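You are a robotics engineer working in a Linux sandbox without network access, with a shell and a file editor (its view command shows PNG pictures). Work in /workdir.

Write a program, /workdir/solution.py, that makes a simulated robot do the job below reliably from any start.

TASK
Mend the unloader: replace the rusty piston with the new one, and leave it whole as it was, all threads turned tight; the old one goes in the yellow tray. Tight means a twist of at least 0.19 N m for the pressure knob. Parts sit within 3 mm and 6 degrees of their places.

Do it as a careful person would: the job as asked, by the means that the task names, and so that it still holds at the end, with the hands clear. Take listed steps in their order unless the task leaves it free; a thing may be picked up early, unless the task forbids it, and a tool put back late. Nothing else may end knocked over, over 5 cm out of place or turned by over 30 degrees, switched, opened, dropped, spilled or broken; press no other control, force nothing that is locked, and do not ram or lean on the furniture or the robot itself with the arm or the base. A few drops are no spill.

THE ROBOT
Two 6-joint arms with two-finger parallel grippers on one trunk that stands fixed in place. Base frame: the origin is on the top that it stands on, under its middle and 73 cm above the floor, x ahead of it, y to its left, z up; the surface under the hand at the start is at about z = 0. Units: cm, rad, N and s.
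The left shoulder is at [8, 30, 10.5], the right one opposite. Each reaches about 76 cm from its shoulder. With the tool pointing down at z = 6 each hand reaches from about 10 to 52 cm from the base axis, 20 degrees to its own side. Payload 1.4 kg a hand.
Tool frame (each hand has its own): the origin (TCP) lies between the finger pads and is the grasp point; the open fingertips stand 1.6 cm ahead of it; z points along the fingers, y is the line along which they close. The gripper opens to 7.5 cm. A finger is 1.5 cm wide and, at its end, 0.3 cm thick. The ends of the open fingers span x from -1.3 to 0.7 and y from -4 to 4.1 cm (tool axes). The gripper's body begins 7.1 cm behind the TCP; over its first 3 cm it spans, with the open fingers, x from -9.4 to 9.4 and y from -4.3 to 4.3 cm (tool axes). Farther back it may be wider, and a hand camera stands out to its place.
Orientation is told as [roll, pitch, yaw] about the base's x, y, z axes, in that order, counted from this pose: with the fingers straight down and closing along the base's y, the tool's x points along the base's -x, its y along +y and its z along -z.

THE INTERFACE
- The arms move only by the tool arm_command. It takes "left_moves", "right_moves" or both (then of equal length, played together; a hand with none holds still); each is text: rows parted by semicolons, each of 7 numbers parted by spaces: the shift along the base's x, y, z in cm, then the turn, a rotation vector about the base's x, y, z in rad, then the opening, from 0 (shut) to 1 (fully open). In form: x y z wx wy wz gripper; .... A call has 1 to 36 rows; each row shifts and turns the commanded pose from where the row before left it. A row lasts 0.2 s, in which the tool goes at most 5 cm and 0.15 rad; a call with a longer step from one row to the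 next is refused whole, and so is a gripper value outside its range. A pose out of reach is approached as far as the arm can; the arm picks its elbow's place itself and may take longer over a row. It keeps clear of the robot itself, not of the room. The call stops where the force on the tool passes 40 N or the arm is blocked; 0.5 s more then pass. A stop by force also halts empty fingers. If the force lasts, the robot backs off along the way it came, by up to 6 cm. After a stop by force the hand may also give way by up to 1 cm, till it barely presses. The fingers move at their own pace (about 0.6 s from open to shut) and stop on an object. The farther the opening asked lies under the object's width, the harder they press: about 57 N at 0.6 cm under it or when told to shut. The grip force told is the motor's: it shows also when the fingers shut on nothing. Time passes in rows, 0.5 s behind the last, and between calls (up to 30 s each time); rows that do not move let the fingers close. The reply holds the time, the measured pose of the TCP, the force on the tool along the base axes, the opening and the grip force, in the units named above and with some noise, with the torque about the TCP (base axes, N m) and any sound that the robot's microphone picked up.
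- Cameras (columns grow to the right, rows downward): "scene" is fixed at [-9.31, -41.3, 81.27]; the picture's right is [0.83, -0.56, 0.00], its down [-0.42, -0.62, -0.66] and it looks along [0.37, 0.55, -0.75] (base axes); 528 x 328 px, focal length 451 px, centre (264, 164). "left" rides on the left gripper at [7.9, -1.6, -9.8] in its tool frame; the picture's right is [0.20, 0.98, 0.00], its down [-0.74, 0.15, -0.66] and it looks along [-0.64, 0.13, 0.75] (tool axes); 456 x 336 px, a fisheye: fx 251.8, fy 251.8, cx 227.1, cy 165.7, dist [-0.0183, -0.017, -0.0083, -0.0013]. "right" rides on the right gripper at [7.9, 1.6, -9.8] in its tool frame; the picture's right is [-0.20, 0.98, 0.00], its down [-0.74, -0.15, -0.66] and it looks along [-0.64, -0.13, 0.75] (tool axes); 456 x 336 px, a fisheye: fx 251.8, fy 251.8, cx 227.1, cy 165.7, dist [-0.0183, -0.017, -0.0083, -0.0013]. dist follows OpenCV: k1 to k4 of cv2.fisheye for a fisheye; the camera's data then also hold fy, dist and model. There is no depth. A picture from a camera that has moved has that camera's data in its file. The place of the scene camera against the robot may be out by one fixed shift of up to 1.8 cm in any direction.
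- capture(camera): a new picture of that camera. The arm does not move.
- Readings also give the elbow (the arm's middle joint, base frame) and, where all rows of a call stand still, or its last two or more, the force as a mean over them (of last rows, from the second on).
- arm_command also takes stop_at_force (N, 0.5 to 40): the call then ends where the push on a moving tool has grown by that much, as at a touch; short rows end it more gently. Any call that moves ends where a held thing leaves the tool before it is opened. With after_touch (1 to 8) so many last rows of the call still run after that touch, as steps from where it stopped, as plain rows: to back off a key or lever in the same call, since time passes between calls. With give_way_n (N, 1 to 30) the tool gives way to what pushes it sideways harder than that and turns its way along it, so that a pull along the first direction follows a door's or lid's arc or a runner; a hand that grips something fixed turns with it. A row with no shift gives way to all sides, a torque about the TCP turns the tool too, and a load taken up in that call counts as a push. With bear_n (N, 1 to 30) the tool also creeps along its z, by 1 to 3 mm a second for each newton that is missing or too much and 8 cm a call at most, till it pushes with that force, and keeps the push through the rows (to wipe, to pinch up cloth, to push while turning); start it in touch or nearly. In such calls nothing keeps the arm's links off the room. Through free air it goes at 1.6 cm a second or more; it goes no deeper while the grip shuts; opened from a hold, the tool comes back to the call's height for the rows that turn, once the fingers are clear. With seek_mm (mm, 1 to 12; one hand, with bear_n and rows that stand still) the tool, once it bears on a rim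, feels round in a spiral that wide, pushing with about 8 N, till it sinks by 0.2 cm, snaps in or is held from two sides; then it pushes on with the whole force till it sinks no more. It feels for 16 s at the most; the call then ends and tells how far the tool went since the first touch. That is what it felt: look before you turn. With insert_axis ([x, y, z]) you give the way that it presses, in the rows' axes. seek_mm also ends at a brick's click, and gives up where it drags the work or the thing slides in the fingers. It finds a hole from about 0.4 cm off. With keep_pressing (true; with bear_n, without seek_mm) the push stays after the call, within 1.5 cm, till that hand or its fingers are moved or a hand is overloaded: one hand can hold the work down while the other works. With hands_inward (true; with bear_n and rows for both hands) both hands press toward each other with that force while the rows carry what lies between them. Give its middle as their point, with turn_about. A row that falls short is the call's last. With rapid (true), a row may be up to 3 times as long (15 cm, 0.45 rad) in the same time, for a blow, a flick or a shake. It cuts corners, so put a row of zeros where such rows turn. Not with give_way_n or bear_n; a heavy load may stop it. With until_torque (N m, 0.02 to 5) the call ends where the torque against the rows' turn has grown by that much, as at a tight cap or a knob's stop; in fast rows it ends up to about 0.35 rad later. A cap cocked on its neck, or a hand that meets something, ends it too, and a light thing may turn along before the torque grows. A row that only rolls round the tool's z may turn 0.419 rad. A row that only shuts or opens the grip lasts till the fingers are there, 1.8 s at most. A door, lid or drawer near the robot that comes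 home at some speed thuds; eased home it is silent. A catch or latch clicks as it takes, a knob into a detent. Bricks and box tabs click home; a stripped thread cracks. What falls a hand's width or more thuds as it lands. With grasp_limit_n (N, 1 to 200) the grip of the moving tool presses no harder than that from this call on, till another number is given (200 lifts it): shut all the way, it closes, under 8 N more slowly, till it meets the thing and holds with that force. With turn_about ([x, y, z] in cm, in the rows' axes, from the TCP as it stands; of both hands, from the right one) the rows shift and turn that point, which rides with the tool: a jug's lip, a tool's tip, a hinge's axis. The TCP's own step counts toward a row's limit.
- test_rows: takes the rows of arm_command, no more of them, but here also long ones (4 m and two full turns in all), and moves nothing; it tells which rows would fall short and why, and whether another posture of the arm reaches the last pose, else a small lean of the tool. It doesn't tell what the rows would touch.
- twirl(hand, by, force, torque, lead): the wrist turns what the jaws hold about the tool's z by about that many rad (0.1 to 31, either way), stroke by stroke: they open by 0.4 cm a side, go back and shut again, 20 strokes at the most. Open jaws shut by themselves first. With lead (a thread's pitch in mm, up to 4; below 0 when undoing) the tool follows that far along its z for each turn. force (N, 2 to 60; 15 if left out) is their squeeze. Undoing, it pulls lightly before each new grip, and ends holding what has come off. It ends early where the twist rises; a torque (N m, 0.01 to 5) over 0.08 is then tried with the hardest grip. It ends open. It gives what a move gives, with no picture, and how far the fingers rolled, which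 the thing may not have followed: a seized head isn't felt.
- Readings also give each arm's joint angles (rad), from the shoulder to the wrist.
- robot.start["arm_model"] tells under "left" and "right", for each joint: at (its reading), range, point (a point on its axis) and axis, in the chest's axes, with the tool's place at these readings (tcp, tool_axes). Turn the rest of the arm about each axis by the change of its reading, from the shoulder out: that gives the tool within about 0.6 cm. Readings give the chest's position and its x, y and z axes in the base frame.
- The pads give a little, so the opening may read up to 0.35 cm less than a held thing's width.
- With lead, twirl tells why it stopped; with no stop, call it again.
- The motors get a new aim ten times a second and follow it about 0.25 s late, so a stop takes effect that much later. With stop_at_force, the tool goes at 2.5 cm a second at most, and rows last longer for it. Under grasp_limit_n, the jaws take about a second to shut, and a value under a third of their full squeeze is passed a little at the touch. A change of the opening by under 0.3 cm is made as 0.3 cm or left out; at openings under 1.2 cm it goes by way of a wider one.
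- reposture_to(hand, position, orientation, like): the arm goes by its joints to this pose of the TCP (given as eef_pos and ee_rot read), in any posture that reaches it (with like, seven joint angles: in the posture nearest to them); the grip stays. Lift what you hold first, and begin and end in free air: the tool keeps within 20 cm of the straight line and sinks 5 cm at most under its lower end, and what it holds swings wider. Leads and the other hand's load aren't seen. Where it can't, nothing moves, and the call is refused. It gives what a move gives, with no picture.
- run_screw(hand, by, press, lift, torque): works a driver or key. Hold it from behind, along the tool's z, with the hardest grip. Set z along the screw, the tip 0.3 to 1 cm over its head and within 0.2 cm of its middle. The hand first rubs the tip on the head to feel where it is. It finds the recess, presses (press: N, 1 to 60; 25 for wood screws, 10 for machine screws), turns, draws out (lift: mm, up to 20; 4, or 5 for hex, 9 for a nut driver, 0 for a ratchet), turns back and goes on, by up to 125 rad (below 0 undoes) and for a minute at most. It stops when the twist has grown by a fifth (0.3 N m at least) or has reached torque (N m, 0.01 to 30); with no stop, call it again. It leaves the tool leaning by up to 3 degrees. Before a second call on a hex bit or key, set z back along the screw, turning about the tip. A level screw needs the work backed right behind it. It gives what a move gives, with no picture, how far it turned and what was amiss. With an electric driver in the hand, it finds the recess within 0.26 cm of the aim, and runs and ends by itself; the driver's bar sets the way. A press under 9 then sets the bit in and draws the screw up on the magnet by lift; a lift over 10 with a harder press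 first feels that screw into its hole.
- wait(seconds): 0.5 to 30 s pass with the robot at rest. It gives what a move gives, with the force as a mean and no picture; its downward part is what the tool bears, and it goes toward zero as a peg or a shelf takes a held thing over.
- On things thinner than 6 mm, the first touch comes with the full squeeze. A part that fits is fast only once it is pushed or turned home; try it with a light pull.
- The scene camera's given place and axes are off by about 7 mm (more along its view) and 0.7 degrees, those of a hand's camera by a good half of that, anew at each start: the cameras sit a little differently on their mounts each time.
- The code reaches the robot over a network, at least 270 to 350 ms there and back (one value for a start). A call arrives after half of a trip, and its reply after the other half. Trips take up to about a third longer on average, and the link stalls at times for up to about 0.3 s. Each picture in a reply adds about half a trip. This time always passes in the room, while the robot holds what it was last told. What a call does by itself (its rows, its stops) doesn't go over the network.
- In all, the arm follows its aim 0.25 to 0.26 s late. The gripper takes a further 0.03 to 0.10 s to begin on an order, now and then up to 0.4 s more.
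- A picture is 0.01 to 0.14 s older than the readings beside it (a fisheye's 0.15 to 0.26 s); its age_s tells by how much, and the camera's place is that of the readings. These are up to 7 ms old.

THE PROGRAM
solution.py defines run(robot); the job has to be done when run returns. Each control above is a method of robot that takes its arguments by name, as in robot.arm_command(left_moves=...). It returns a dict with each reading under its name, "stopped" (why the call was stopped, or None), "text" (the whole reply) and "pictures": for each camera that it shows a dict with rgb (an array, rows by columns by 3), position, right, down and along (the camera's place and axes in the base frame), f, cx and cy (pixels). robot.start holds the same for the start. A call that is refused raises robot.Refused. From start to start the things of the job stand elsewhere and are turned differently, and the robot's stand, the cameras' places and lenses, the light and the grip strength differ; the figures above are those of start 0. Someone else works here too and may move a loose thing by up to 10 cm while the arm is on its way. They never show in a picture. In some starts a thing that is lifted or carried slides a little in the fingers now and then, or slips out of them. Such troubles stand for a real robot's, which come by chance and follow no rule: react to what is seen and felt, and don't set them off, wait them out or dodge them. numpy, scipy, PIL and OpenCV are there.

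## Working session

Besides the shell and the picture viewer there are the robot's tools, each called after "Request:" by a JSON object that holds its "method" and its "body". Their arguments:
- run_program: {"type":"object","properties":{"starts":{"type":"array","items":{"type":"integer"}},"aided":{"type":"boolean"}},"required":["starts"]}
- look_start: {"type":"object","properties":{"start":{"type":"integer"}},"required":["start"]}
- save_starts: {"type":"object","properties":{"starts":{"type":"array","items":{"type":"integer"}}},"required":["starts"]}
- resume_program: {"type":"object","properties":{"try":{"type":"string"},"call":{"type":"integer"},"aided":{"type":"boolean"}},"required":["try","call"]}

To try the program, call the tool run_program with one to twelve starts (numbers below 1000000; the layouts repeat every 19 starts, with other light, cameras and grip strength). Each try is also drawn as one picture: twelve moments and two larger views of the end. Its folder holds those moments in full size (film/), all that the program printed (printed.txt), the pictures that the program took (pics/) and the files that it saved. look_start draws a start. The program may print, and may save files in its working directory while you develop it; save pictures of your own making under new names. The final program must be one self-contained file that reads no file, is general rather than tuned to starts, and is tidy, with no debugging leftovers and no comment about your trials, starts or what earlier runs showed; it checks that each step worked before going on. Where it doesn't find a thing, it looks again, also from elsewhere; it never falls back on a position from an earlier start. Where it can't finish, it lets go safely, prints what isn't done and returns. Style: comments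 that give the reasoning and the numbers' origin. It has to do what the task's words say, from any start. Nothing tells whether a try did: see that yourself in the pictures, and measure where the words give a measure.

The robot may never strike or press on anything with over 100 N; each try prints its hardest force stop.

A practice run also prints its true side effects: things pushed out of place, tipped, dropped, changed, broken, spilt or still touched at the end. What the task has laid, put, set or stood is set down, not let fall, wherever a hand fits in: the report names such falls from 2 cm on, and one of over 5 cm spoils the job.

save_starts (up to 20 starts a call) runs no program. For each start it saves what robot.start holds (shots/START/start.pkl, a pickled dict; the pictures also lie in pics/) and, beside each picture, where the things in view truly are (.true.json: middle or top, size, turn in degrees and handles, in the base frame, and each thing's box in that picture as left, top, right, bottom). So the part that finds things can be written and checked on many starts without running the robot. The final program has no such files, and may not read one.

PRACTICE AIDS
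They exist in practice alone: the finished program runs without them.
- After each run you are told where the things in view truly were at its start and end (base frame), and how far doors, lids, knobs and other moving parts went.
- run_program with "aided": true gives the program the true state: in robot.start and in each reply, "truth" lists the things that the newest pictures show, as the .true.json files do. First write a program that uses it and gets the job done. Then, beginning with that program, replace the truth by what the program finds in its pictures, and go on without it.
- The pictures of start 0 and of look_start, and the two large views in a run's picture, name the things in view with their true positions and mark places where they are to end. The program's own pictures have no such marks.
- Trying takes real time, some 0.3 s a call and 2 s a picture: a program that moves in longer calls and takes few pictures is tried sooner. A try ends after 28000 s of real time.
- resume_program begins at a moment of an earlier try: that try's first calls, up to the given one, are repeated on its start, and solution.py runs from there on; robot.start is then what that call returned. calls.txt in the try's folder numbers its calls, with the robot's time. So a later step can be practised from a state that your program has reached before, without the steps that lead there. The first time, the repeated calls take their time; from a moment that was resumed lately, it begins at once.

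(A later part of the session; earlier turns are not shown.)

View /workdir/v/m2.png

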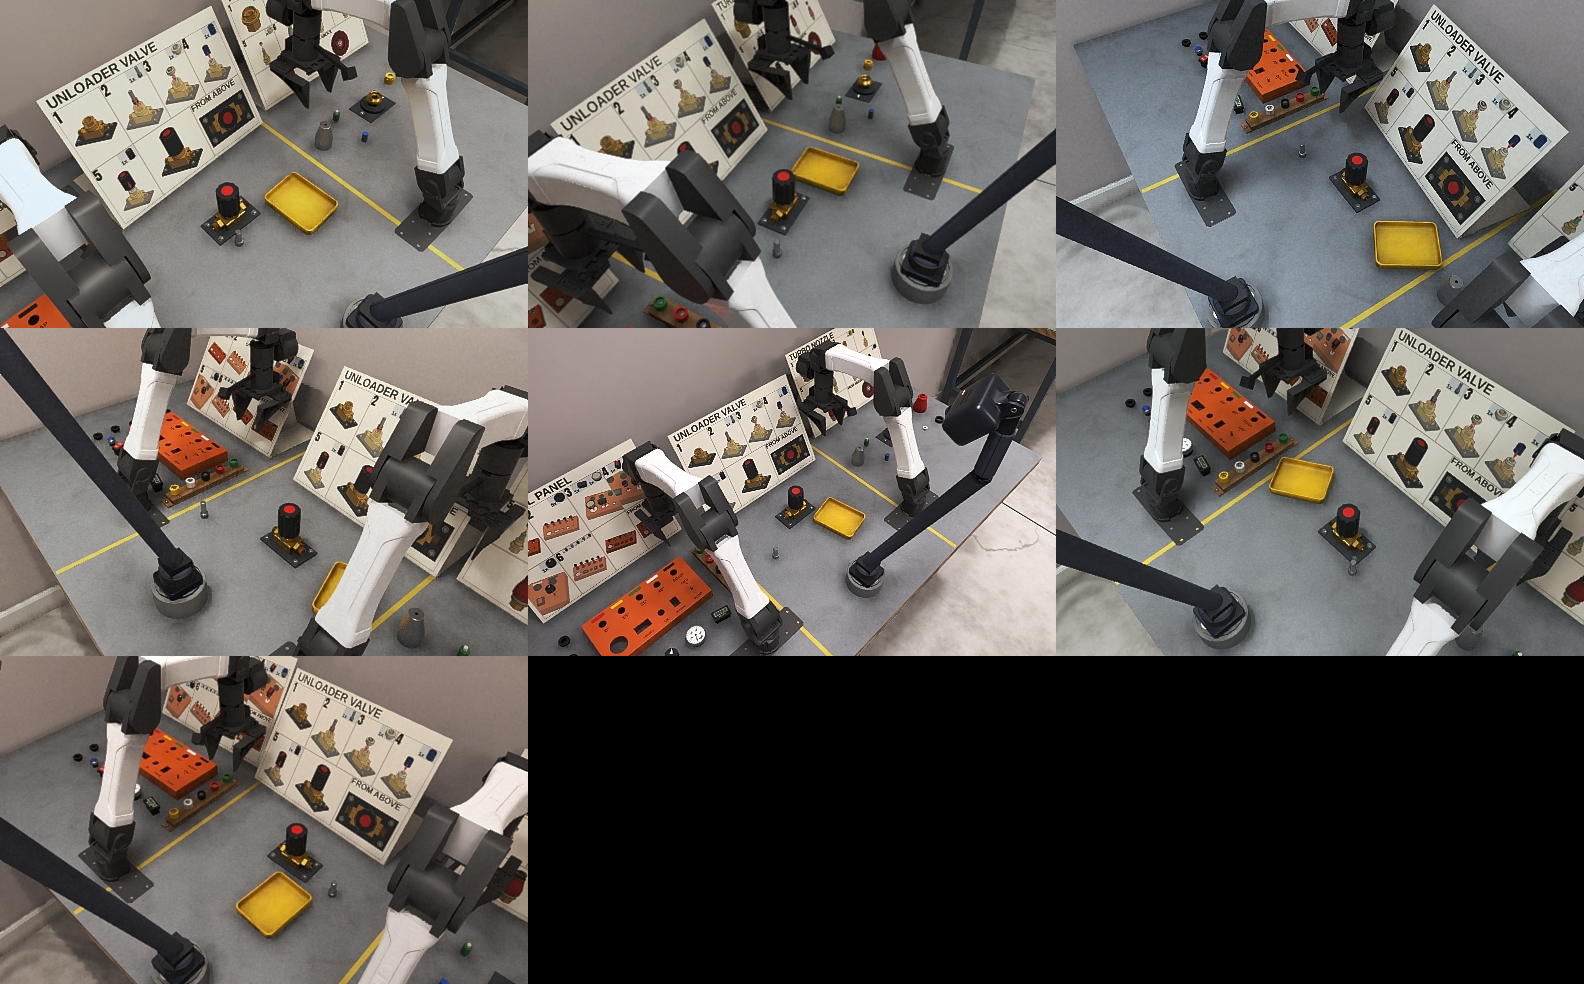

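```bash
cd /workdir
cat > solution.py <<'E'
import numpy as np, pickle, os, sys
from scipy.spatial.transform import Rotation as Rot
R0=np.diag([-1.,1,-1])
LOG=[]
def rot(rpy): return Rot.from_euler('xyz',rpy).as_matrix()@R0
class Arm:
    def __init__(s,robot,side):
        s.r=robot; s.side=side; s.last=robot.start; s.grip=1.0
    @property
    def p(s): return np.array(s.last[s.side+'_eef_pos'])
    @property
    def R(s): return rot(s.last[s.side+'_ee_rot'])
    def note(s,tag,o):
        s.last=o; LOG.append((tag,o))
        k=s.side
        print(tag,'t',o['time'],o[k+'_eef_pos'],o[k+'_ee_rot'],'F',o[k+'_force'],'T',o[k+'_wrist_torque'],'open',o[k+'_opening'],o[k+'_grasp_force'],o['stopped'],list(o['pictures']))
        return o
    def rel(s,d,w=(0,0,0),step=3.0,**kw):
        d=np.array(d,float); w=np.array(w,float)
        n=int(max(1,np.ceil(np.linalg.norm(d)/step),np.ceil(np.linalg.norm(w)/0.14)))
        row=' '.join(f'{v:.4f}' for v in [*(d/n),*(w/n),s.grip])
        return s.note(f'rel {np.round(d,2)} {np.round(w,3)}',s.r.arm_command(**{s.side+'_moves':';'.join([row]*n)},**kw))
    def to(s,p,rpy,**kw):
        w=Rot.from_matrix(rot(rpy)@s.R.T).as_rotvec()
        return s.rel(np.array(p)-s.p,w,**kw)
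    def cap(s,cam=None):
        return s.note('cap',s.r.capture(camera=cam or s.side))
def run(robot):
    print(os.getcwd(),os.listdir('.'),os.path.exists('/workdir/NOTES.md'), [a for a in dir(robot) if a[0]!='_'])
    a=Arm(robot,'left')
    try:
        print(robot.start['truth'])
        o=a.rel([0,0,10]); print(o['text']); print(o.keys())
        a.rel([0,0,0]); a.rel([0,0,0])
        a.to([29.5,2,22],[0,0,0]); o=a.cap(); print(o['text']); print(o['truth'])
        a.to([33,2,22],[0,-0.5,0]); a.cap()
        a.to([29.5,2,14],[0,0,0]); a.cap()
        a.to([29.5,2,14],[0,0,0]); a.cap()
        a.to([29.5,2,14],[0,0,-0.8]); a.cap()
        a.to([29.5,2,14],[0,0,0.8]); a.cap()
        a.to([29.5,2,14],[0,0,0.0]); a.cap()
        a.grip=0; a.rel([0,0,0]); a.cap(); a.grip=.5;a.rel([0,0,0]); a.cap(); a.cap('scene')
    finally:
        pickle.dump(LOG,open('log.pkl','wb'))
E
```

```text
(no output)
```

Request:
{"method": "run_program", "body": {"starts": [0], "aided": true}}

```text
start 0: the program crashed; ended at 5 s after 5 calls; force stops 0; side effects: none; picture: runs/003_start0/film.png
truly, at the start (base frame, cm): new piston middle [38.5, 5.2, 2.2], turned -63.0 degrees; pressure knob middle [29.5, 2.0, 7.4], turned -90.0 degrees; scrap top [16.3, -1.6, 0.4], turned 167.0 degrees; green spray tip middle [37.3, 31.5, 2.1], turned -90.0 degrees; red spray tip middle [32.9, 31.5, 2.1], turned -90.0 degrees; nozzle cone middle [30.5, -28.0, 3.4], turned -90.0 degrees; rotor middle [33.5, -36.0, 1.9], turned -90.0 degrees; black spray tip middle [28.5, 31.5, 2.1], turned -90.0 degrees; white spray tip middle [24.1, 31.5, 2.1], turned -90.0 degrees; gauze filter middle [24.5, -36.0, 1.3], turned -90.0 degrees; yellow spray tip middle [19.7, 31.5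, 2.1], turned -90.0 degrees; nozzle inlet body middle [30.5, -47.0, 2.2], turned -90.0 degrees; control panel middle [32.0, 51.5, 2.3], turned -90.0 degrees; leaflet middle [57.9, -47.0, 13.3], turned -90.0 degrees; hour meter middle [18.5, 39.0, 1.3], turned -102.0 degrees; leaflet middle [57.9, 51.5, 13.3], turned -90.0 degrees
truly, at the end (base frame, cm): new piston middle [38.5, 5.2, 2.2], turned -63.0 degrees; pressure knob middle [29.5, 2.0, 7.4], turned -90.0 degrees; scrap top [16.3, -1.6, 0.4], turned 167.0 degrees; nozzle cone middle [30.5, -28.0, 3.4], turned -90.0 degrees; rotor middle [33.5, -36.0, 1.9], turned -90.0 degrees; green spray tip middle [37.3, 31.5, 2.1], turned -90.0 degrees; red spray tip middle [32.9, 31.5, 2.1], turned -90.0 degrees; black spray tip middle [28.5, 31.5, 2.1], turned -90.0 degrees; gauze filter middle [24.5, -36.0, 1.3], turned -90.0 degrees; white spray tip middle [24.1, 31.5, 2.1], turned -90.0 degrees; nozzle inlet body middle [30.5, -47.0, 2.2], turned -90.0 degrees; yellow spray tip middle [19.7, 31.5, 2.1], turned -90.0 degrees; leaflet middle [57.9, -47.0, 13.3], turned -90.0 degrees; leaflet middle [55.7, 5.2, 13.3], turned -90.0 degrees; hour meter middle [18.5, 39.0, 1.3], turned -102.0 degrees; control panel middle [32.0, 51.5, 2.3], turned -90.0 degrees
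0, -0.01]
left_opening: 7.5
left_grasp_force: 0.1
left_joint angles: [0.007, 0.461, 0.0, 1.168, 1.534, 1.566, 0.007]
left_elbow: [19.71, 29.89, 34.19]
left hand out of reach, approached as far as the arm can: row 2 (row 2: joint 4 at its end (1 is at the shoulder); short by 1.6 cm and 0.0 rad)
right_eef_pos: [39.74, -29.72, 12.13]
right_ee_rot: [0.003, 0.028, 0.002]
right_force: [1.1, 0.2, -0.2]
right_wrist_torque: [0.02, -0.02, 0.02]
right_opening: 7.5
right_grasp_force: 0.1
right_joint angles: [0.007, 0.457, 0.0, 1.281, 1.431, 1.567, 0.005]
right_elbow: [19.71, -29.91, 34.23]
left joints allow a turn about the tool's z of: [2.094, -2.094]
chest position: [-0.0, 0.0, 10.51]
chest axes: [[1.0, 0.0, 0.0], [0.0, 1.0, 0.0], [0.0, 0.0, 1.0]]
dict_keys(['stopped', 'text', 'time', 'left_eef_pos', 'left_ee_rot', 'left_force', 'left_wrist_torque', 'left_opening', 'left_grasp_force', 'left_joint angles', 'left_elbow', 'left hand out of reach, approached as far as the arm can', 'right_eef_pos', 'right_ee_rot', 'right_force', 'right_wrist_torque', 'right_opening', 'right_grasp_force', 'right_joint angles', 'right_elbow', "left joints allow a turn about the tool's z of", 'chest position', 'chest axes', 'truth', 'pictures'])
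rel [0. 0. 0.] [0. 0. 0.] t 2.1 [39.65, 29.63, 14.8] [-0.006, 0.019, -0.002] F [-1.4, -0.1, -0.8] T [0.0, 0.01, -0.02] open 7.5 0.1 None []
rel [0. 0. 0.] [0. 0. 0.] t 3.1 [39.65, 29.63, 14.8] [-0.006, 0.019, -0.002] F [-1.7, 0.0, -0.4] T [0.01, 0.01, 0.02] open 7.5 0.0 None []
rel [-10.15 -27.63   7.2 ] [ 0.006 -0.019  0.002] t 4.5 [38.01, 24.67, 15.63] [-0.007, 0.011, -0.002] F [1.1, 0.2, 0.7] T [0.01, 0.02, 0.0] open 7.5 0.0 None []
Traceback (most recent call last):
  File "solution.py", line 35, in run
    a.to([29.5,2,22],[0,0,0]); o=a.cap(); print(o['text']); print(o['truth'])
                                 ~~~~~^^
  File "solution.py", line 27, in cap
    return s.note('cap',s.r.capture(camera=cam or s.side))
           ~~~~~~^^^^^^^^^^^^^^^^^^^^^^^^^^^^^^^^^^^^^^^^^
  File "solution.py", line 16, in note
    print(tag,'t',o['time'],o[k+'_eef_pos'],o[k+'_ee_rot'],'F',o[k+'_force'],'T',o[k+'_wrist_torque'],'open',o[k+'_opening'],o[k+'_grasp_force'],o['stopped'],list(o['pictures']))
                  ~^^^^^^^^
KeyError: 'time'
```

```bash
cd /workdir; ls -R runs/003_start0 | head -40; head -c 2500 runs/003_start0/printed.txt | cut -c1-600; cat runs/003_start0/calls.txt; python3 -c "
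import pickle
L=pickle.load(open('runs/003_start0/log.pkl','rb'))
print(L[-2][1]['text']); print(L[-1][1]['text'], L[-1][1].keys())"
```

```text
runs/003_start0:
calls.txt
film
film.png
log.pkl
pics
printed.txt
solution.py

runs/003_start0/film:
00_0s.png
01_0s.png
02_0s.png
03_0s.png
04_0s.png
05_0s.png
06_5s.png
07_5s.png
08_5s.png
09_5s.png
10_5s.png
11_5s.png

runs/003_start0/pics:
000_left.json
000_left.png
000_right.json
000_right.png
000_scene.json
000_scene.png
005_left.json
005_left.png
/workdir/runs/003_start0 ['.link', 'solution.py', 'printed.txt', 'pics'] True ['Refused', 'start']
[{'name': 'new piston', 'centre': [38.5, 5.2, 2.2], 'size': [1.8, 1.8, 4.4], 'yaw': -63.0, 'tilt': 0, 'foot_top_z': [0.0, 4.4]}, {'name': 'pressure knob', 'centre': [29.5, 2.0, 7.4], 'size': [4.5, 4.5, 6.0], 'yaw': -90.0, 'tilt': 0, 'foot_top_z': [4.4, 10.4]}, {'name': 'scrap', 'top': [16.3, -1.6, 0.4], 'size': [9.4, 12.4], 'yaw': 167.0}, {'name': 'green spray tip', 'centre': [37.3, 31.5, 2.1], 'size': [2.2, 2.2, 3.3], 'yaw': -90.0, 'tilt': 0, 'foot_top_z': [0.4, 3.7]}, {'name': 'red spray tip', 'centre': [32.9, 31.5, 2.1], 'size': [2.2, 2.2, 3.3], 'yaw': -90.0, 'tilt': 0, 'foot_top_z': [0.4, 
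rel [ 0.  0. 10.] [0. 0. 0.] t 1.1 [39.64, 29.62, 14.79] [-0.006, 0.021, -0.002] F [-3.4, 0.7, -1.8] T [0.01, 0.0, -0.01] open 7.5 0.1 None []
time: 1.1
left_eef_pos: [39.64, 29.62, 14.79]
left_ee_rot: [-0.006, 0.021, -0.002]
left_force: [-3.4, 0.7, -1.8]
left_wrist_torque: [0.01, 0.0, -0.01]
left_opening: 7.5
left_grasp_force: 0.1
left_
1 1.1 s arm_command
2 2.1 s arm_command
3 3.1 s arm_command
4 4.5 s arm_command
5 4.8 s capture
time: 4.5
left_eef_pos: [38.01, 24.67, 15.63]
left_ee_rot: [-0.007, 0.011, -0.002]
left_force: [1.1, 0.2, 0.7]
left_wrist_torque: [0.01, 0.02, 0.0]
left_opening: 7.5
left_grasp_force: 0.0
left_joint angles: [0.143, 0.4, 0.0, 1.222, 1.531, 1.562, 0.14]
left_elbow: [18.1, 28.31, 34.8]
left hand out of reach, approached as far as the arm can: row 3 (row 3: joint 4 at its end (1 is at the shoulder); short by 2.8 cm and 0.0 rad)
right_eef_pos: [39.74, -29.72, 12.13]
right_ee_rot: [0.003, 0.028, 0.002]
right_force: [0.0, 0.4, 0.6]
right_wrist_torque: [-0.02, 0.0, -0.01]
right_opening: 7.5
right_grasp_force: 0.0
right_joint angles: [0.007, 0.457, 0.0, 1.281, 1.431, 1.567, 0.005]
right_elbow: [19.71, -29.91, 34.23]
left joints allow a turn about the tool's z of: [2.269, -1.92]
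chest position: [-0.0, 0.0, 10.51]
chest axes: [[1.0, 0.0, 0.0], [0.0, 1.0, 0.0], [0.0, 0.0, 1.0]]
taken dict_keys(['stopped', 'text', 'taken', 'truth', 'pictures'])
```

```bash
cd /workdir; cat > kin.py <<'E'
import numpy as np
from scipy.spatial.transform import Rotation as Rot
R0=np.diag([-1.,1,-1])
def rot(rpy): return Rot.from_euler('xyz',rpy).as_matrix()@R0
def rpy_of(R): return Rot.from_matrix(R@R0).as_euler('xyz')
def expm(w):
    a=np.linalg.norm(w)
    if a<1e-12: return np.eye(3)
    x,y,z=w/a; K=np.array([[0,-z,y],[z,0,-x],[-y,x,0]])
    return np.eye(3)+np.sin(a)*K+(1-np.cos(a))*K@K
def logm(R): return Rot.from_matrix(R).as_rotvec()
class Kin:
    def __init__(s,start,side):
        m=start['arm_model'][side]; use=[0,1,3,4,5,6]; s.use=use
        c=np.array(start['chest position'])
        s.at=np.array(m['at'])[use]; s.range=np.array(m['range'])[use]
        s.pt=np.array(m['point'])[use]+c; ax=np.array(m['axis'])[use]; s.ax=ax/np.linalg.norm(ax,axis=1)[:,None]
        s.tcp=np.array(m['tcp'])+c; s.R=Rot.from_matrix(np.array(m['tool_axes']).T).as_matrix()
    def fk(s,q,jac=False):
        R=np.eye(3); t=np.zeros(3); A=[];P=[]
        for i in range(6):
            A.append(R@s.ax[i]); P.append(R@s.pt[i]+t)
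            E=expm(s.ax[i]*(q[i]-s.at[i])); t=t+R@(s.pt[i]-E@s.pt[i]); R=R@E
        p=R@s.tcp+t
        if not jac: return p,R@s.R
        A=np.array(A);P=np.array(P)
        return p,R@s.R,np.vstack([np.cross(A,p-P).T,A.T]),P
    def ik(s,p,R,q=None):
        q=s.at.copy() if q is None else np.array(q,float)
        for _ in range(60):
            pp,RR,J,_=s.fk(q,True)
            e=np.r_[p-pp,logm(R@RR.T)]
            if np.abs(e[:3]).max()<1e-3 and np.abs(e[3:]).max()<1e-4: return q
            d=np.linalg.lstsq(J,e,rcond=None)[0]
            q=q+d*min(1,0.4/np.abs(d).max())
        return None
    def margin(s,q): return np.minimum(q-s.range[:,0],s.range[:,1]-q)
E
python3 -c "
from kin import *
import pickle
st=pickle.load(open('shots/0/start.pkl','rb'))
k=Kin(st,'left')
print(k.fk(np.array([0.143, 0.4, 1.222, 1.531, 1.562, 0.14])))
for xy in [(19.5,12),(24.5,-3),(29.5,2),(29.5,-3),(34.5,12),(34.5,7),(34.5,2),(34.5,-2),(34.5,-3),(40,10)]:
    s=f'{xy}: '
    for yaw in [-2.8,-2.4,-2,-1.5,-1,-.5,0,.5,1,1.4]:
        zm=None;q=None
        for z in np.arange(0,22,.25):
            q=k.ik(np.array([*xy,z]),rot([0,0,yaw]),q)
            if q is None or k.margin(q).min()<0: break
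            zm=z
        s+=f'{yaw}:{zm} '
    print(s)
"

```

```text
(array([37.98214413, 24.6218181 , 15.59091942]), array([[-0.99991669,  0.00296482, -0.01256265],
       [ 0.00305522,  0.99996954, -0.00718292],
       [ 0.01254097, -0.0072207 , -0.99989529]]))
(19.5, 12): -2.8:17.5 -2.4:17.75 -2:17.75 -1.5:18.0 -1:18.0 -0.5:18.0 0:17.75 0.5:17.75 1:17.25 1.4:None 
(24.5, -3): -2.8:15.75 -2.4:14.75 -2:14.0 -1.5:13.0 -1:12.75 -0.5:13.25 0:14.25 0.5:15.25 1:16.25 1.4:None 
(29.5, 2): -2.8:16.5 -2.4:15.75 -2:15.0 -1.5:14.25 -1:13.75 -0.5:14.0 0:14.5 0.5:15.5 1:16.5 1.4:None 
(29.5, -3): -2.8:14.5 -2.4:13.5 -2:12.25 -1.5:11.25 -1:10.5 -0.5:11.0 0:12.0 0.5:13.5 1:14.75 1.4:None 
(34.5, 12): -2.8:None -2.4:17.25 -2:16.75 -1.5:16.0 -1:15.5 -0.5:15.25 0:15.5 0.5:16.25 1:16.75 1.4:17.25 
(34.5, 7): -2.8:16.75 -2.4:16.0 -2:15.25 -1.5:14.5 -1:13.75 -0.5:13.75 0:14.25 0.5:15.0 1:16.0 1.4:16.75 
(34.5, 2): -2.8:15.25 -2.4:14.25 -2:13.25 -1.5:12.0 -1:11.25 -0.5:11.25 0:12.0 0.5:13.5 1:14.75 1.4:None 
(34.5, -2): -2.8:13.5 -2.4:12.25 -2:10.75 -1.5:9.0 -1:8.0 -0.5:8.25 0:9.5 0.5:11.5 1:13.0 1.4:None 
(34.5, -3): -2.8:12.75 -2.4:11.5 -2:10.0 -1.5:8.0 -1:7.25 -0.5:7.5 0:8.75 0.5:10.75 1:12.5 1.4:None 
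(40, 10): -2.8:None -2.4:15.25 -2:14.25 -1.5:13.0 -1:12.0 -0.5:11.5 0:12.0 0.5:13.0 1:14.5 1.4:15.25 
```

```bash
cd /workdir; cat > dev.py <<'E'
import numpy as np, pickle, os, sys
from kin import *
LOG=[]
class Arm:
    def __init__(s,robot,side,grip=1.0):
        s.r=robot; s.side=side; s.last=robot.start; s.grip=grip
        s.kin=Kin(pickle.load(open('/workdir/shots/0/start.pkl','rb')),side)
        if 'time' not in s.last: s.call('wait',seconds=.5)
    @property
    def p(s): return np.array(s.last[s.side+'_eef_pos'])
    @property
    def R(s): return rot(s.last[s.side+'_ee_rot'])
    def note(s,tag,o):
        LOG.append((tag,o)); k=s.side
        if 'time' not in o:
            print(len(LOG),tag, [(t['name'],t['centre'],t['yaw'],t['tilt']) for t in o.get('truth',[]) if 'centre' in t and abs(t['centre'][1])<27.5 and t['name']!='leaflet']); return o
        s.last=o
        extra={a:b for a,b in o.items() if not a.startswith(('left_','right_','chest')) and a not in('stopped','text','time','truth','pictures') and 'joints allow' not in a}
        print(len(LOG),tag,'t',o['time'],o[k+'_eef_pos'],o[k+'_ee_rot'],'F',o[k+'_force'],'T',o[k+'_wrist_torque'],'op',o[k+'_opening'],o[k+'_grasp_force'],o['stopped'] or '',extra or '')
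        return o
    def call(s,name,**kw):
        return s.note(name+str(kw),getattr(s.r,name)(**kw))
    def rel(s,d,w=(0,0,0),step=3.0,n=1,**kw):
        d=np.array(d,float); w=np.array(w,float)
        n=int(max(n,np.ceil(np.linalg.norm(d)/step),np.ceil(np.linalg.norm(w)/0.14)))
        row=' '.join(f'{v:.4f}' for v in [*(d/n),*(w/n),s.grip])
        return s.note(f'rel {np.round(d,2)} {np.round(w,3)} {kw or ""}',s.r.arm_command(**{s.side+'_moves':';'.join([row]*n)},**kw))
    def to(s,p,rpy,**kw):
        R=rot(rpy) if np.ndim(rpy)==1 else rpy
        return s.rel(np.array(p)-s.p,logm(R@s.R.T),**kw)
    def cap(s,cam=None):
        s.call('wait',seconds=.5)
        return s.note('cap',s.r.capture(camera=cam or s.side))
def save(): pickle.dump(LOG,open('log.pkl','wb'))
E
cat > solution.py <<'E'
import sys; sys.path.insert(0,'/workdir')
from dev import *
def run(robot):
    a=Arm(robot,'left')
    try:
        a.to([33,25,16],[0,-.2,0])
        a.to([30,5,22],[0.0,-0.7,-.3]); a.cap()
        a.to([34,2,24],[0.0,-1.1,0]); a.cap()
        a.to([29.5,2,14],[0,0,0]); a.cap()
        a.to([29.5,2,13.5],[0,0,-0.8]); a.cap()
        a.to([29.5,2,13.5],[0,0,-1.8]); a.cap()
        a.to([29.5,2,13.5],[0,0,0.8]); a.cap()
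        a.to([29.5,2,13.5],[0,0,0.0]); a.cap()
        a.grip=0; a.rel([0,0,0]); a.cap(); a.grip=.5;a.rel([0,0,0]); a.cap(); a.cap('scene')
    finally: save()
E
cat > mont.py <<'E'
import sys,glob,cv2,numpy as np
def mont(files,out,cols=3,scale=1.0,crop=None):
    ims=[]
    for f in files:
        im=cv2.imread(f)
        if crop: im=im[crop[1]:crop[3],crop[0]:crop[2]]
        im=cv2.resize(im,None,fx=scale,fy=scale,interpolation=cv2.INTER_CUBIC if scale>1 else cv2.INTER_AREA)
        cv2.putText(im,f.split('/')[-1][:-4],(3,12),0,.45,(0,255,0),1); ims.append(im)
    h=max(i.shape[0] for i in ims); w=max(i.shape[1] for i in ims)
    ims=[cv2.copyMakeBorder(i,0,h-i.shape[0],0,w-i.shape[1],0) for i in ims]
    while len(ims)%cols: ims.append(np.zeros_like(ims[0]))
    cv2.imwrite(out,np.vstack([np.hstack(ims[i:i+cols]) for i in range(0,len(ims),cols)]))
if __name__=='__main__':
    import argparse
    p=argparse.ArgumentParser(); p.add_argument('files',nargs='+'); p.add_argument('-c',type=int,default=3); p.add_argument('-s',type=float,default=1); p.add_argument('-o',default='/workdir/v/a.png'); p.add_argument('--crop',type=int,nargs=4)
    a=p.parse_args(); mont(a.files,a.o,a.c,a.s,a.crop)
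E
```

```text
(no output)
```

Request:
{"method": "run_program", "body": {"starts": [0], "aided": true}}

```text
start 0: the program ran to its end; ended at 39 s after 30 calls; force stops 0; side effects: none; picture: runs/004_start0/film.png
truly, at the start (base frame, cm): new piston middle [38.5, 5.2, 2.2], turned -63.0 degrees; pressure knob middle [29.5, 2.0, 7.4], turned -90.0 degrees; scrap top [16.3, -1.6, 0.4], turned 167.0 degrees; green spray tip middle [37.3, 31.5, 2.1], turned -90.0 degrees; red spray tip middle [32.9, 31.5, 2.1], turned -90.0 degrees; nozzle cone middle [30.5, -28.0, 3.4], turned -90.0 degrees; rotor middle [33.5, -36.0, 1.9], turned -90.0 degrees; black spray tip middle [28.5, 31.5, 2.1], turned -90.0 degrees; white spray tip middle [24.1, 31.5, 2.1], turned -90.0 degrees; gauze filter middle [24.5, -36.0, 1.3], turned -90.0 degrees; yellow spray tip middle [19.7, 31.5, 2.1], turned -90.0 degrees; nozzle inlet body middle [30.5, -47.0, 2.2], turned -90.0 degrees; control panel middle [32.0, 51.5, 2.3], turned -90.0 degrees; leaflet middle [57.9, -47.0, 13.3], turned -90.0 degrees; hour meter middle [18.5, 39.0, 1.3], turned -102.0 degrees; leaflet middle [57.9, 51.5, 13.3], turned -90.0 degrees
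truly, at the end (base frame, cm): new piston middle [38.5, 5.2, 2.2], turned -63.0 degrees; pressure knob middle [29.5, 2.0, 7.4], turned -90.0 degrees; scrap top [16.3, -1.6, 0.4], turned 167.0 degrees; nozzle cone middle [30.5, -28.0, 3.4], turned -90.0 degrees; rotor middle [33.5, -36.0, 1.9], turned -90.0 degrees; yellow tray middle [16.3, -1.6, 1.1], turned 167.0 degrees; gauze filter middle [24.5, -36.0, 1.3], turned -90.0 degrees; nozzle inlet body middle [30.5, -47.0, 2.2], turned -90.0 degrees; leaflet middle [57.9, -47.0, 13.3], turned -90.0 degrees; leaflet middle [55.7, 5.2, 13.3], turned -90.0 degrees; black spray tip middle [28.5, 31.5, 2.1], turned -90.0 degrees; red spray tip middle [32.9, 31.5, 2.1], turned -90.0 degrees; white spray tip middle [24.1, 31.5, 2.1], turned -90.0 degrees; green spray tip middle [37.3, 31.5, 2.1], turned -90.0 degrees; yellow spray tip middle [19.7, 31.5, 2.1], turned -90.0 degrees; hour meter middle [18.5, 39.0, 1.3], turned -102.0 degrees
 [38.5, 5.2, 2.2], -63.0, 0), ('pressure knob', [29.5, 2.0, 7.4], -90.0, 0), ('yellow tray', [16.3, -1.6, 1.1], 167.0, 0)]
14 rel [-0.14 -0.12  0.08] [ 0.     0.    -1.007]  t 19.4 [29.42, 2.03, 13.41] [-0.002, 0.004, -1.801] F [2.8, -2.9, 1.9] T [-0.05, -0.05, 0.04] op 7.5 0.1  
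15 wait{'seconds': 0.5} t 20.7 [29.44, 2.02, 13.38] [-0.002, 0.004, -1.801] F [0.4, -0.7, 0.3] T [0.01, 0.0, 0.0] op 7.5 0.1  
16 cap [('new piston', [38.5, 5.2, 2.2], -63.0, 0), ('pressure knob', [29.5, 2.0, 7.4], -90.0, 0), ('yellow tray', [16.3, -1.6, 1.1], 167.0, 0)]
17 rel [ 0.06 -0.02  0.12] [-0.    -0.006  2.601]  t 25.8 [29.28, 1.92, 13.6] [0.004, -0.003, 0.789] F [-2.2, 1.8, -1.4] T [-0.02, -0.01, -0.04] op 7.5 0.1  
18 wait{'seconds': 0.5} t 27.1 [29.32, 1.98, 13.6] [0.005, -0.002, 0.79] F [0.6, 0.8, -0.9] T [0.01, -0.01, -0.01] op 7.5 0.1  
19 cap [('new piston', [38.5, 5.2, 2.2], -63.0, 0), ('pressure knob', [29.5, 2.0, 7.4], -90.0, 0), ('yellow tray', [16.3, -1.6, 1.1], 167.0, 0)]
20 rel [ 0.18  0.02 -0.1 ] [-0.006 -0.    -0.79 ]  t 29.6 [29.63, 2.13, 13.62] [-0.005, -0.009, 0.009] F [2.8, -1.4, 1.3] T [-0.01, 0.01, 0.01] op 7.5 0.0  
21 wait{'seconds': 0.5} t 30.8 [29.6, 2.11, 13.6] [-0.005, -0.007, 0.009] F [0.1, 0.9, -1.2] T [-0.07, -0.02, 0.03] op 7.5 0.0  
22 cap [('new piston', [38.5, 5.2, 2.2], -63.0, 0), ('pressure knob', [29.5, 2.0, 7.4], -90.0, 0), ('yellow tray', [16.3, -1.6, 1.1], 167.0, 0)]
23 rel [0. 0. 0.] [0. 0. 0.]  t 32.7 [29.59, 2.07, 13.57] [0.0, -0.003, 0.005] F [0.5, 0.6, 0.7] T [0.0, 0.01, -0.01] op 0.0 43.9  
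24 wait{'seconds': 0.5} t 34.0 [29.59, 2.07, 13.57] [0.0, -0.003, 0.005] F [1.1, 0.2, 0.6] T [-0.04, 0.02, 0.02] op 0.0 43.3  
25 cap [('new piston', [38.5, 5.2, 2.2], -63.0, 0), ('pressure knob', [29.5, 2.0, 7.4], -90.0, 0), ('yellow tray', [16.3, -1.6, 1.1], 167.0, 0)]
26 rel [0. 0. 0.] [0. 0. 0.]  t 35.7 [29.62, 2.09, 13.56] [0.0, -0.004, 0.007] F [-0.7, -0.2, 0.0] T [-0.01, 0.03, -0.02] op 3.81 0.0  
27 wait{'seconds': 0.5} t 37.0 [29.62, 2.09, 13.56] [0.0, -0.004, 0.007] F [-0.5, -0.8, -0.2] T [0.0, 0.02, 0.01] op 3.81 0.0  
28 cap [('new piston', [38.5, 5.2, 2.2], -63.0, 0), ('pressure knob', [29.5, 2.0, 7.4], -90.0, 0), ('yellow tray', [16.3, -1.6, 1.1], 167.0, 0)]
29 wait{'seconds': 0.5} t 38.7 [29.62, 2.09, 13.56] [0.0, -0.004, 0.007] F [0.4, 0.9, 0.4] T [0.01, -0.03, 0.02] op 3.81 0.1  
30 cap [('new piston', [38.5, 5.2, 2.2], -63.0, 0), ('pressure knob', [29.5, 2.0, 7.4], -90.0, 0), ('yellow tray', [16.3, -1.6, 1.1], 167.0, 0)]
```

```bash
cd /workdir; cat runs/004_start0/printed.txt | head -14 | cut -c1-260; python3 mont.py runs/004_start0/pics/0[0-9][1-9]_left.png runs/004_start0/pics/0[1-9]0_left.png -c 3 -s 1.3
```

```text
1 rel [-6.71 -4.68  4.59] [ 0.005 -0.223  0.   ]  t 1.5 [33.16, 24.97, 15.81] [-0.006, -0.194, 0.0] F [2.4, 0.0, 1.5] T [0.03, 0.05, 0.04] op 7.5 0.1  
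2 rel [ -3.16 -19.97   6.19] [-0.07  -0.503 -0.291]  t 3.9 [29.66, 5.17, 22.12] [0.011, -0.7, -0.307] F [-0.9, 3.2, -2.7] T [0.05, 0.05, -0.06] op 7.5 0.0  
3 wait{'seconds': 0.5} t 5.2 [29.66, 5.19, 22.13] [0.01, -0.698, -0.307] F [0.0, 1.4, 0.0] T [-0.01, 0.06, 0.01] op 7.5 0.1  
4 cap [('new piston', [38.5, 5.2, 2.2], -63.0, 0), ('pressure knob', [29.5, 2.0, 7.4], -90.0, 0), ('yellow tray', [16.3, -1.6, 1.1], 167.0, 0)]
5 rel [ 4.34 -3.19  1.87] [-0.068 -0.398  0.295]  t 7.3 [34.14, 2.05, 24.04] [-0.005, -1.103, 0.005] F [-0.2, 2.7, -2.2] T [-0.05, 0.0, 0.0] op 7.5 0.0  
6 wait{'seconds': 0.5} t 8.6 [34.13, 2.04, 24.04] [-0.007, -1.103, 0.005] F [0.2, 0.3, -0.7] T [-0.01, 0.04, -0.05] op 7.5 0.0  
7 cap [('new piston', [38.5, 5.2, 2.2], -63.0, 0), ('pressure knob', [29.5, 2.0, 7.4], -90.0, 0), ('yellow tray', [16.3, -1.6, 1.1], 167.0, 0)]
8 rel [ -4.63  -0.04 -10.04] [ 4.000e-03  1.103e+00 -1.000e-03]  t 11.5 [29.34, 1.59, 14.08] [0.002, -0.005, -0.004] F [-1.3, 1.6, 0.3] T [0.04, -0.01, -0.01] op 7.5 0.1  
9 wait{'seconds': 0.5} t 12.8 [29.43, 1.67, 14.08] [0.002, -0.005, 0.0] F [-1.1, 1.0, -1.3] T [0.03, -0.02, 0.04] op 7.5 0.1  
10 cap [('new piston', [38.5, 5.2, 2.2], -63.0, 0), ('pressure knob', [29.5, 2.0, 7.4], -90.0, 0), ('yellow tray', [16.3, -1.6, 1.1], 167.0, 0)]
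11 rel [ 0.07  0.33 -0.58] [ 0.     0.006 -0.8  ]  t 15.2 [29.68, 2.18, 13.42] [-0.002, -0.002, -0.791] F [2.7, -3.2, 1.4] T [0.04, 0.01, 0.02] op 7.5 0.0  
12 wait{'seconds': 0.5} t 16.5 [29.64, 2.12, 13.42] [0.0, 0.0, -0.793] F [0.3, 0.5, 0.0] T [-0.03, 0.0, 0.03] op 7.5 0.1  
13 cap [('new piston', [38.5, 5.2, 2.2], -63.0, 0), ('pressure knob', [29.5, 2.0, 7.4], -90.0, 0), ('yellow tray', [16.3, -1.6, 1.1], 167.0, 0)]
14 rel [-0.14 -0.12  0.08] [ 0.     0.    -1.007]  t 19.4 [29.42, 2.03, 13.41] [-0.002, 0.004, -1.801] F [2.8, -2.9, 1.9] T [-0.05, -0.05, 0.04] op 7.5 0.1  
```

View /workdir/v/a.png

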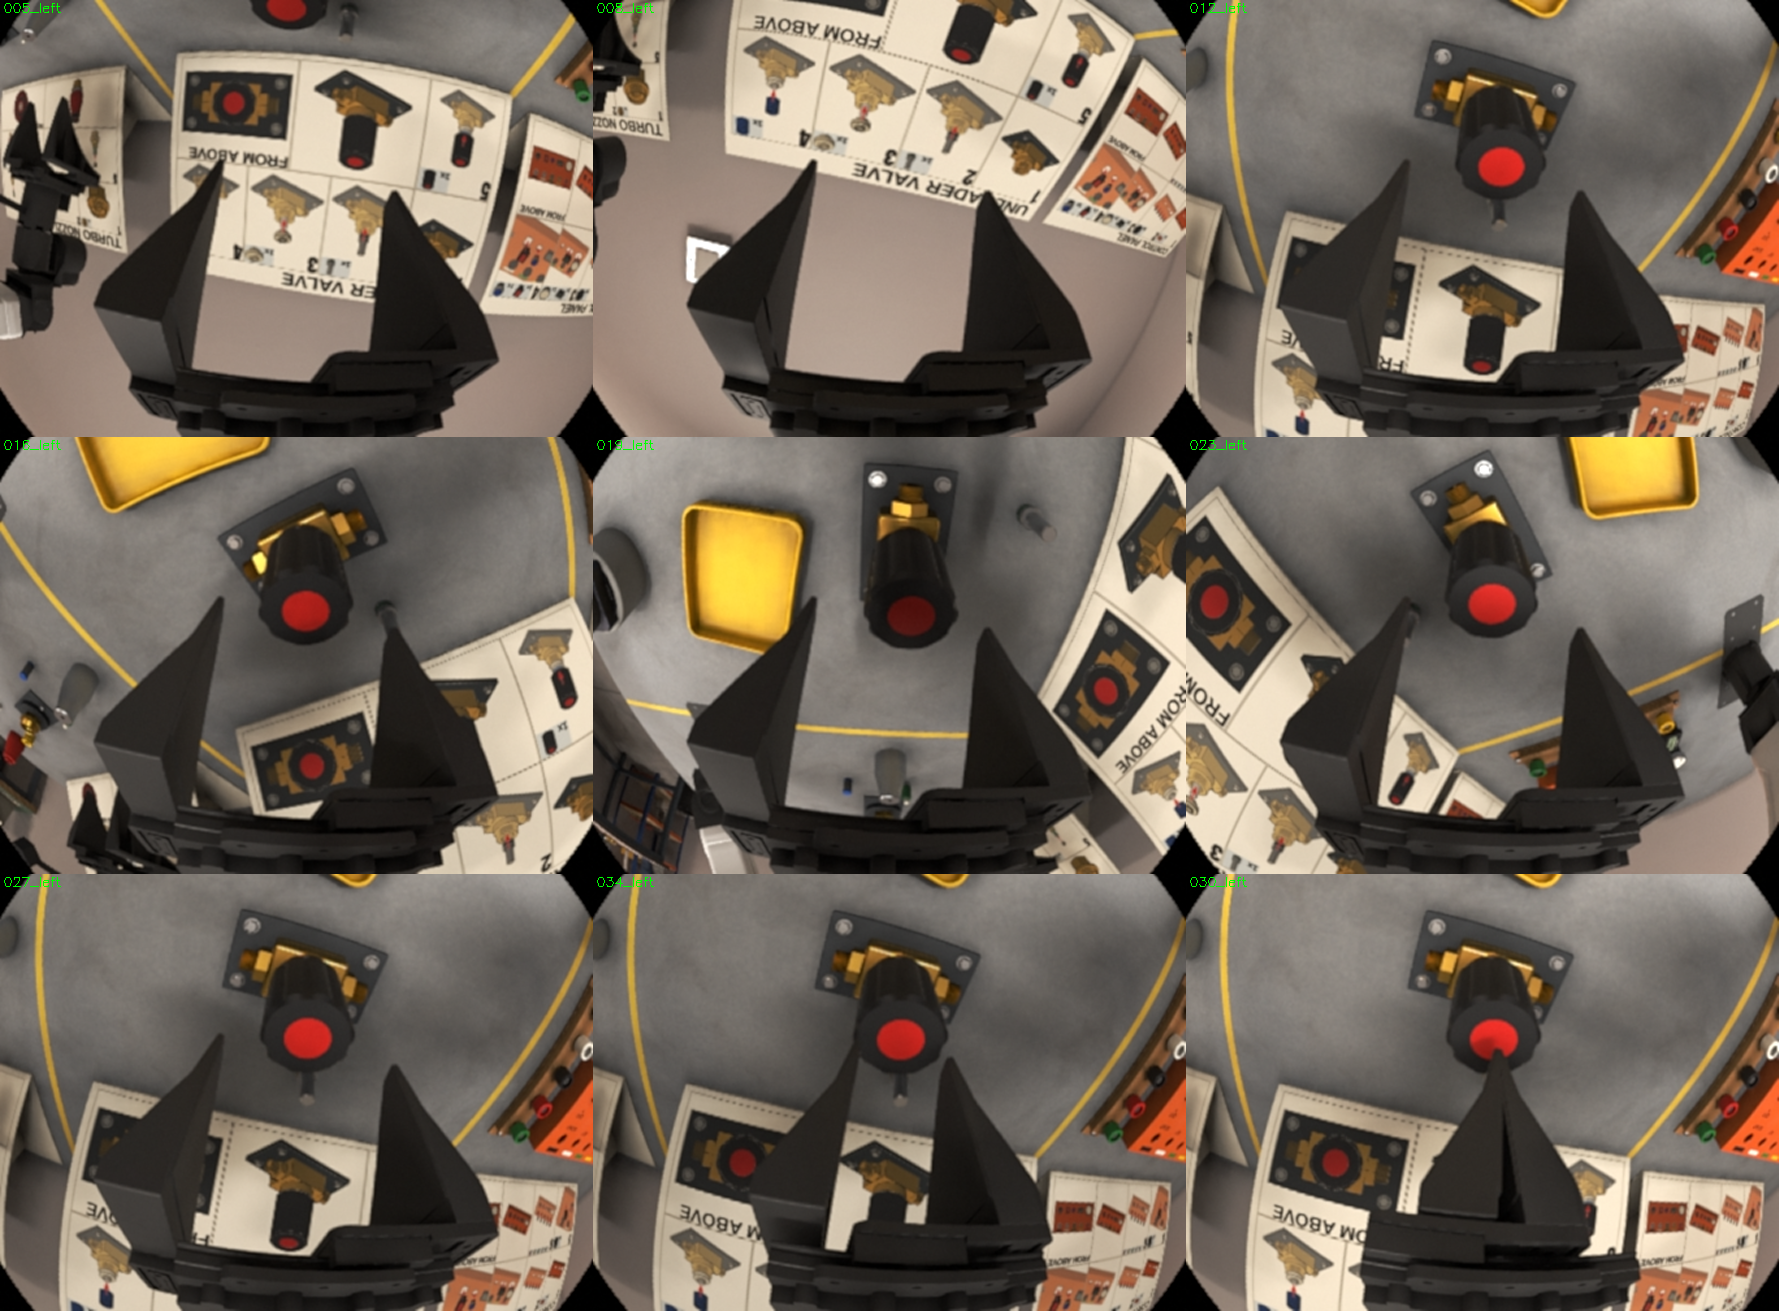

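```bash
cd /workdir; cat >> dev.py <<'E'
import contextlib
def quiet(f):
    def g(robot):
        with open('out.txt','w') as h, contextlib.redirect_stdout(h):
            try: f(robot)
            finally: save()
    return g
E
cat > solution.py <<'E'
import sys; sys.path.insert(0,'/workdir')
from dev import *
@quiet
def run(robot):
    a=Arm(robot,'left')
    a.to([33,25,16],[0,-.2,0])
    a.to([40,14,22],[0.0,-0.4,0])
    a.to([50,12,24],[0.0,-0.35,0]); a.cap()
    a.to([50,0,24],[0.0,-0.35,0]); a.cap()
    a.to([38,2,20],[0.0,-0.35,0])
    a.to([29.5,2,13.6],[0,0,0]); a.to([29.5,2,13.6],[0,0,0]); a.cap()
    a.to([29.5,2,7.5],[0,0,0]); a.to([29.5,2,7.5],[0,0,0]); a.cap()
    a.grip=0; a.rel([0,0,0]); a.cap()
    o=a.call('twirl',hand='left',by=-31,force=25,torque=1.0,lead=-1.5); print(o['text']); a.cap(); a.cap('scene')
E
```

```text
(no output)
```

Request:
{"method": "run_program", "body": {"starts": [0], "aided": true}}

```text
start 0: the program ran to its end; ended at 92 s after 25 calls; force stops 0; side effects: none; picture: runs/005_start0/film.png
truly, at the start (base frame, cm): new piston middle [38.5, 5.2, 2.2], turned -63.0 degrees; pressure knob middle [29.5, 2.0, 7.4], turned -90.0 degrees; scrap top [16.3, -1.6, 0.4], turned 167.0 degrees; green spray tip middle [37.3, 31.5, 2.1], turned -90.0 degrees; red spray tip middle [32.9, 31.5, 2.1], turned -90.0 degrees; nozzle cone middle [30.5, -28.0, 3.4], turned -90.0 degrees; rotor middle [33.5, -36.0, 1.9], turned -90.0 degrees; black spray tip middle [28.5, 31.5, 2.1], turned -90.0 degrees; white spray tip middle [24.1, 31.5, 2.1], turned -90.0 degrees; gauze filter middle [24.5, -36.0, 1.3], turned -90.0 degrees; yellow spray tip middle [19.7, 31.5, 2.1], turned -90.0 degrees; nozzle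 inlet body middle [30.5, -47.0, 2.2], turned -90.0 degrees; control panel middle [32.0, 51.5, 2.3], turned -90.0 degrees; leaflet middle [57.9, -47.0, 13.3], turned -90.0 degrees; hour meter middle [18.5, 39.0, 1.3], turned -102.0 degrees; leaflet middle [57.9, 51.5, 13.3], turned -90.0 degrees
truly, at the end (base frame, cm): new piston middle [38.5, 5.2, 2.2], turned -63.0 degrees; pressure knob middle [29.5, 2.0, 7.4], turned -42.0 degrees; scrap top [16.3, -1.6, 0.4], turned 167.0 degrees; nozzle cone middle [30.5, -28.0, 3.4], turned -90.0 degrees; rotor middle [33.5, -36.0, 1.9], turned -90.0 degrees; yellow tray middle [16.3, -1.6, 1.1], turned 167.0 degrees; gauze filter middle [24.5, -36.0, 1.3], turned -90.0 degrees; nozzle inlet body middle [30.5, -47.0, 2.2], turned -90.0 degrees; leaflet middle [57.9, -47.0, 13.3], turned -90.0 degrees; leaflet middle [55.7, 5.2, 13.3], turned -90.0 degrees; black spray tip middle [28.5, 31.5, 2.1], turned -90.0 degrees; red spray tip middle [32.9, 31.5, 2.1], turned -90.0 degrees; white spray tip middle [24.1, 31.5, 2.1], turned -90.0 degrees; green spray tip middle [37.3, 31.5, 2.1], turned -90.0 degrees; yellow spray tip middle [19.7, 31.5, 2.1], turned -90.0 degrees; hour meter middle [18.5, 39.0, 1.3], turned -102.0 degrees
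```

```bash
cd /workdir; tail -n +9 runs/005_start0/out.txt | cut -c1-400 | grep -v '^right\|^chest'; python3 mont.py $(ls runs/005_start0/pics/*.png | tail -n +4) -c 3 -s 1.2
```

```text
9 rel [ -5.71 -11.16  -2.66] [-0.003  0.043 -0.001]  t 11.0 [38.15, 2.81, 20.03] [-0.011, -0.354, 0.0] F [0.1, 0.3, -0.3] T [-0.01, 0.02, -0.01] op 7.5 0.1  {'left hand out of reach, approached as far as the arm can': 'row 5 (row 5: joint 4 at its end (1 is at the shoulder); short by 0.9 cm and 0.017 rad)'}
10 rel [-8.65 -0.81 -6.43] [0.011 0.354 0.002]  t 12.6 [29.67, 1.84, 13.47] [0.012, -0.002, -0.002] F [1.9, -1.2, 1.9] T [0.04, 0.0, -0.04] op 7.5 0.1  
11 rel [-0.17  0.16  0.13] [-0.012  0.002  0.002]  t 13.6 [29.5, 1.99, 13.64] [-0.003, 0.0, 0.002] F [3.4, -4.0, 2.1] T [0.05, -0.01, 0.0] op 7.5 0.1  
12 wait{'seconds': 0.5} t 14.9 [29.47, 1.98, 13.61] [-0.002, 0.002, 0.0] F [0.5, -1.7, 0.4] T [0.05, 0.0, 0.01] op 7.5 0.1  
13 cap [('new piston', [38.5, 5.2, 2.2], -63.0, 0), ('pressure knob', [29.5, 2.0, 7.4], -90.0, 0), ('yellow tray', [16.3, -1.6, 1.1], 167.0, 0)]
14 rel [ 0.03  0.02 -6.11] [ 0.002 -0.002 -0.   ]  t 16.8 [29.37, 2.01, 7.66] [-0.005, -0.004, 0.0] F [2.1, -2.2, -0.6] T [-0.02, 0.05, -0.04] op 7.5 0.1  
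15 rel [ 0.13 -0.01 -0.16] [0.005 0.004 0.   ]  t 17.8 [29.46, 2.05, 7.55] [-0.002, 0.002, 0.002] F [0.6, 1.1, 1.3] T [0.01, 0.02, -0.01] op 7.5 0.0  
16 wait{'seconds': 0.5} t 19.1 [29.48, 2.08, 7.56] [-0.002, 0.002, 0.002] F [-0.4, 1.0, -0.1] T [0.01, 0.0, 0.01] op 7.5 0.1  
17 cap [('new piston', [38.5, 5.2, 2.2], -63.0, 0), ('pressure knob', [29.5, 2.0, 7.4], -90.0, 0), ('yellow tray', [16.3, -1.6, 1.1], 167.0, 0)]
18 rel [0. 0. 0.] [0. 0. 0.]  t 21.4 [29.53, 2.02, 7.56] [-0.004, 0.004, 0.004] F [-0.8, 1.1, -0.2] T [-0.12, -0.15, 0.06] op 4.42 56.9  
19 wait{'seconds': 0.5} t 22.7 [29.52, 2.02, 7.56] [-0.004, 0.004, 0.004] F [-1.0, 1.1, 1.0] T [-0.04, -0.09, 0.03] op 4.42 56.9  
20 cap [('new piston', [38.5, 5.2, 2.2], -63.0, 0), ('pressure knob', [29.5, 2.0, 7.4], -90.0, 0), ('yellow tray', [16.3, -1.6, 1.1], 167.0, 0)]
21 twirl{'hand': 'left', 'by': -31, 'force': 25, 'torque': 1.0, 'lead': -1.5} t 88.8 [29.39, 1.99, 6.47] [0.01, -0.001, 1.264] F [0.4, 0.2, -0.6] T [-0.05, 0.0, -0.08] op 7.48 0.1  {'fingers rolled': -0.925, 'strokes': 4}
time: 88.8
left_eef_pos: [29.39, 1.99, 6.47]
left_ee_rot: [0.01, -0.001, 1.264]
left_force: [0.4, 0.2, -0.6]
left_mean force: [-0.31, 0.02, -0.21]
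left_wrist_torque: [-0.05, 0.0, -0.08]
left_opening: 7.48
left_grasp_force: 0.1
left_joint angles: [0.764, 0.304, 0.0, 1.716, 1.133, 1.566, 2.028]
left_elbow: [13.09, 23.2, 35.71]
fingers rolled: -0.925
strokes: 4
22 wait{'seconds': 0.5} t 90.1 [29.39, 1.99, 6.47] [0.01, -0.001, 1.264] F [0.3, 0.5, -0.1] T [0.02, 0.01, -0.13] op 7.48 0.1  
23 cap [('new piston', [38.5, 5.2, 2.2], -63.0, 0), ('pressure knob', [29.5, 2.0, 7.4], -42.0, 0), ('yellow tray', [16.3, -1.6, 1.1], 167.0, 0)]
24 wait{'seconds': 0.5} t 91.8 [29.4, 2.0, 6.47] [0.01, -0.001, 1.264] F [0.1, 0.8, 0.4] T [0.01, -0.04, -0.1] op 7.48 0.0  
25 cap [('new piston', [38.5, 5.2, 2.2], -63.0, 0), ('pressure knob', [29.5, 2.0, 7.4], -42.0, 0), ('yellow tray', [16.3, -1.6, 1.1], 167.0, 0)]
```

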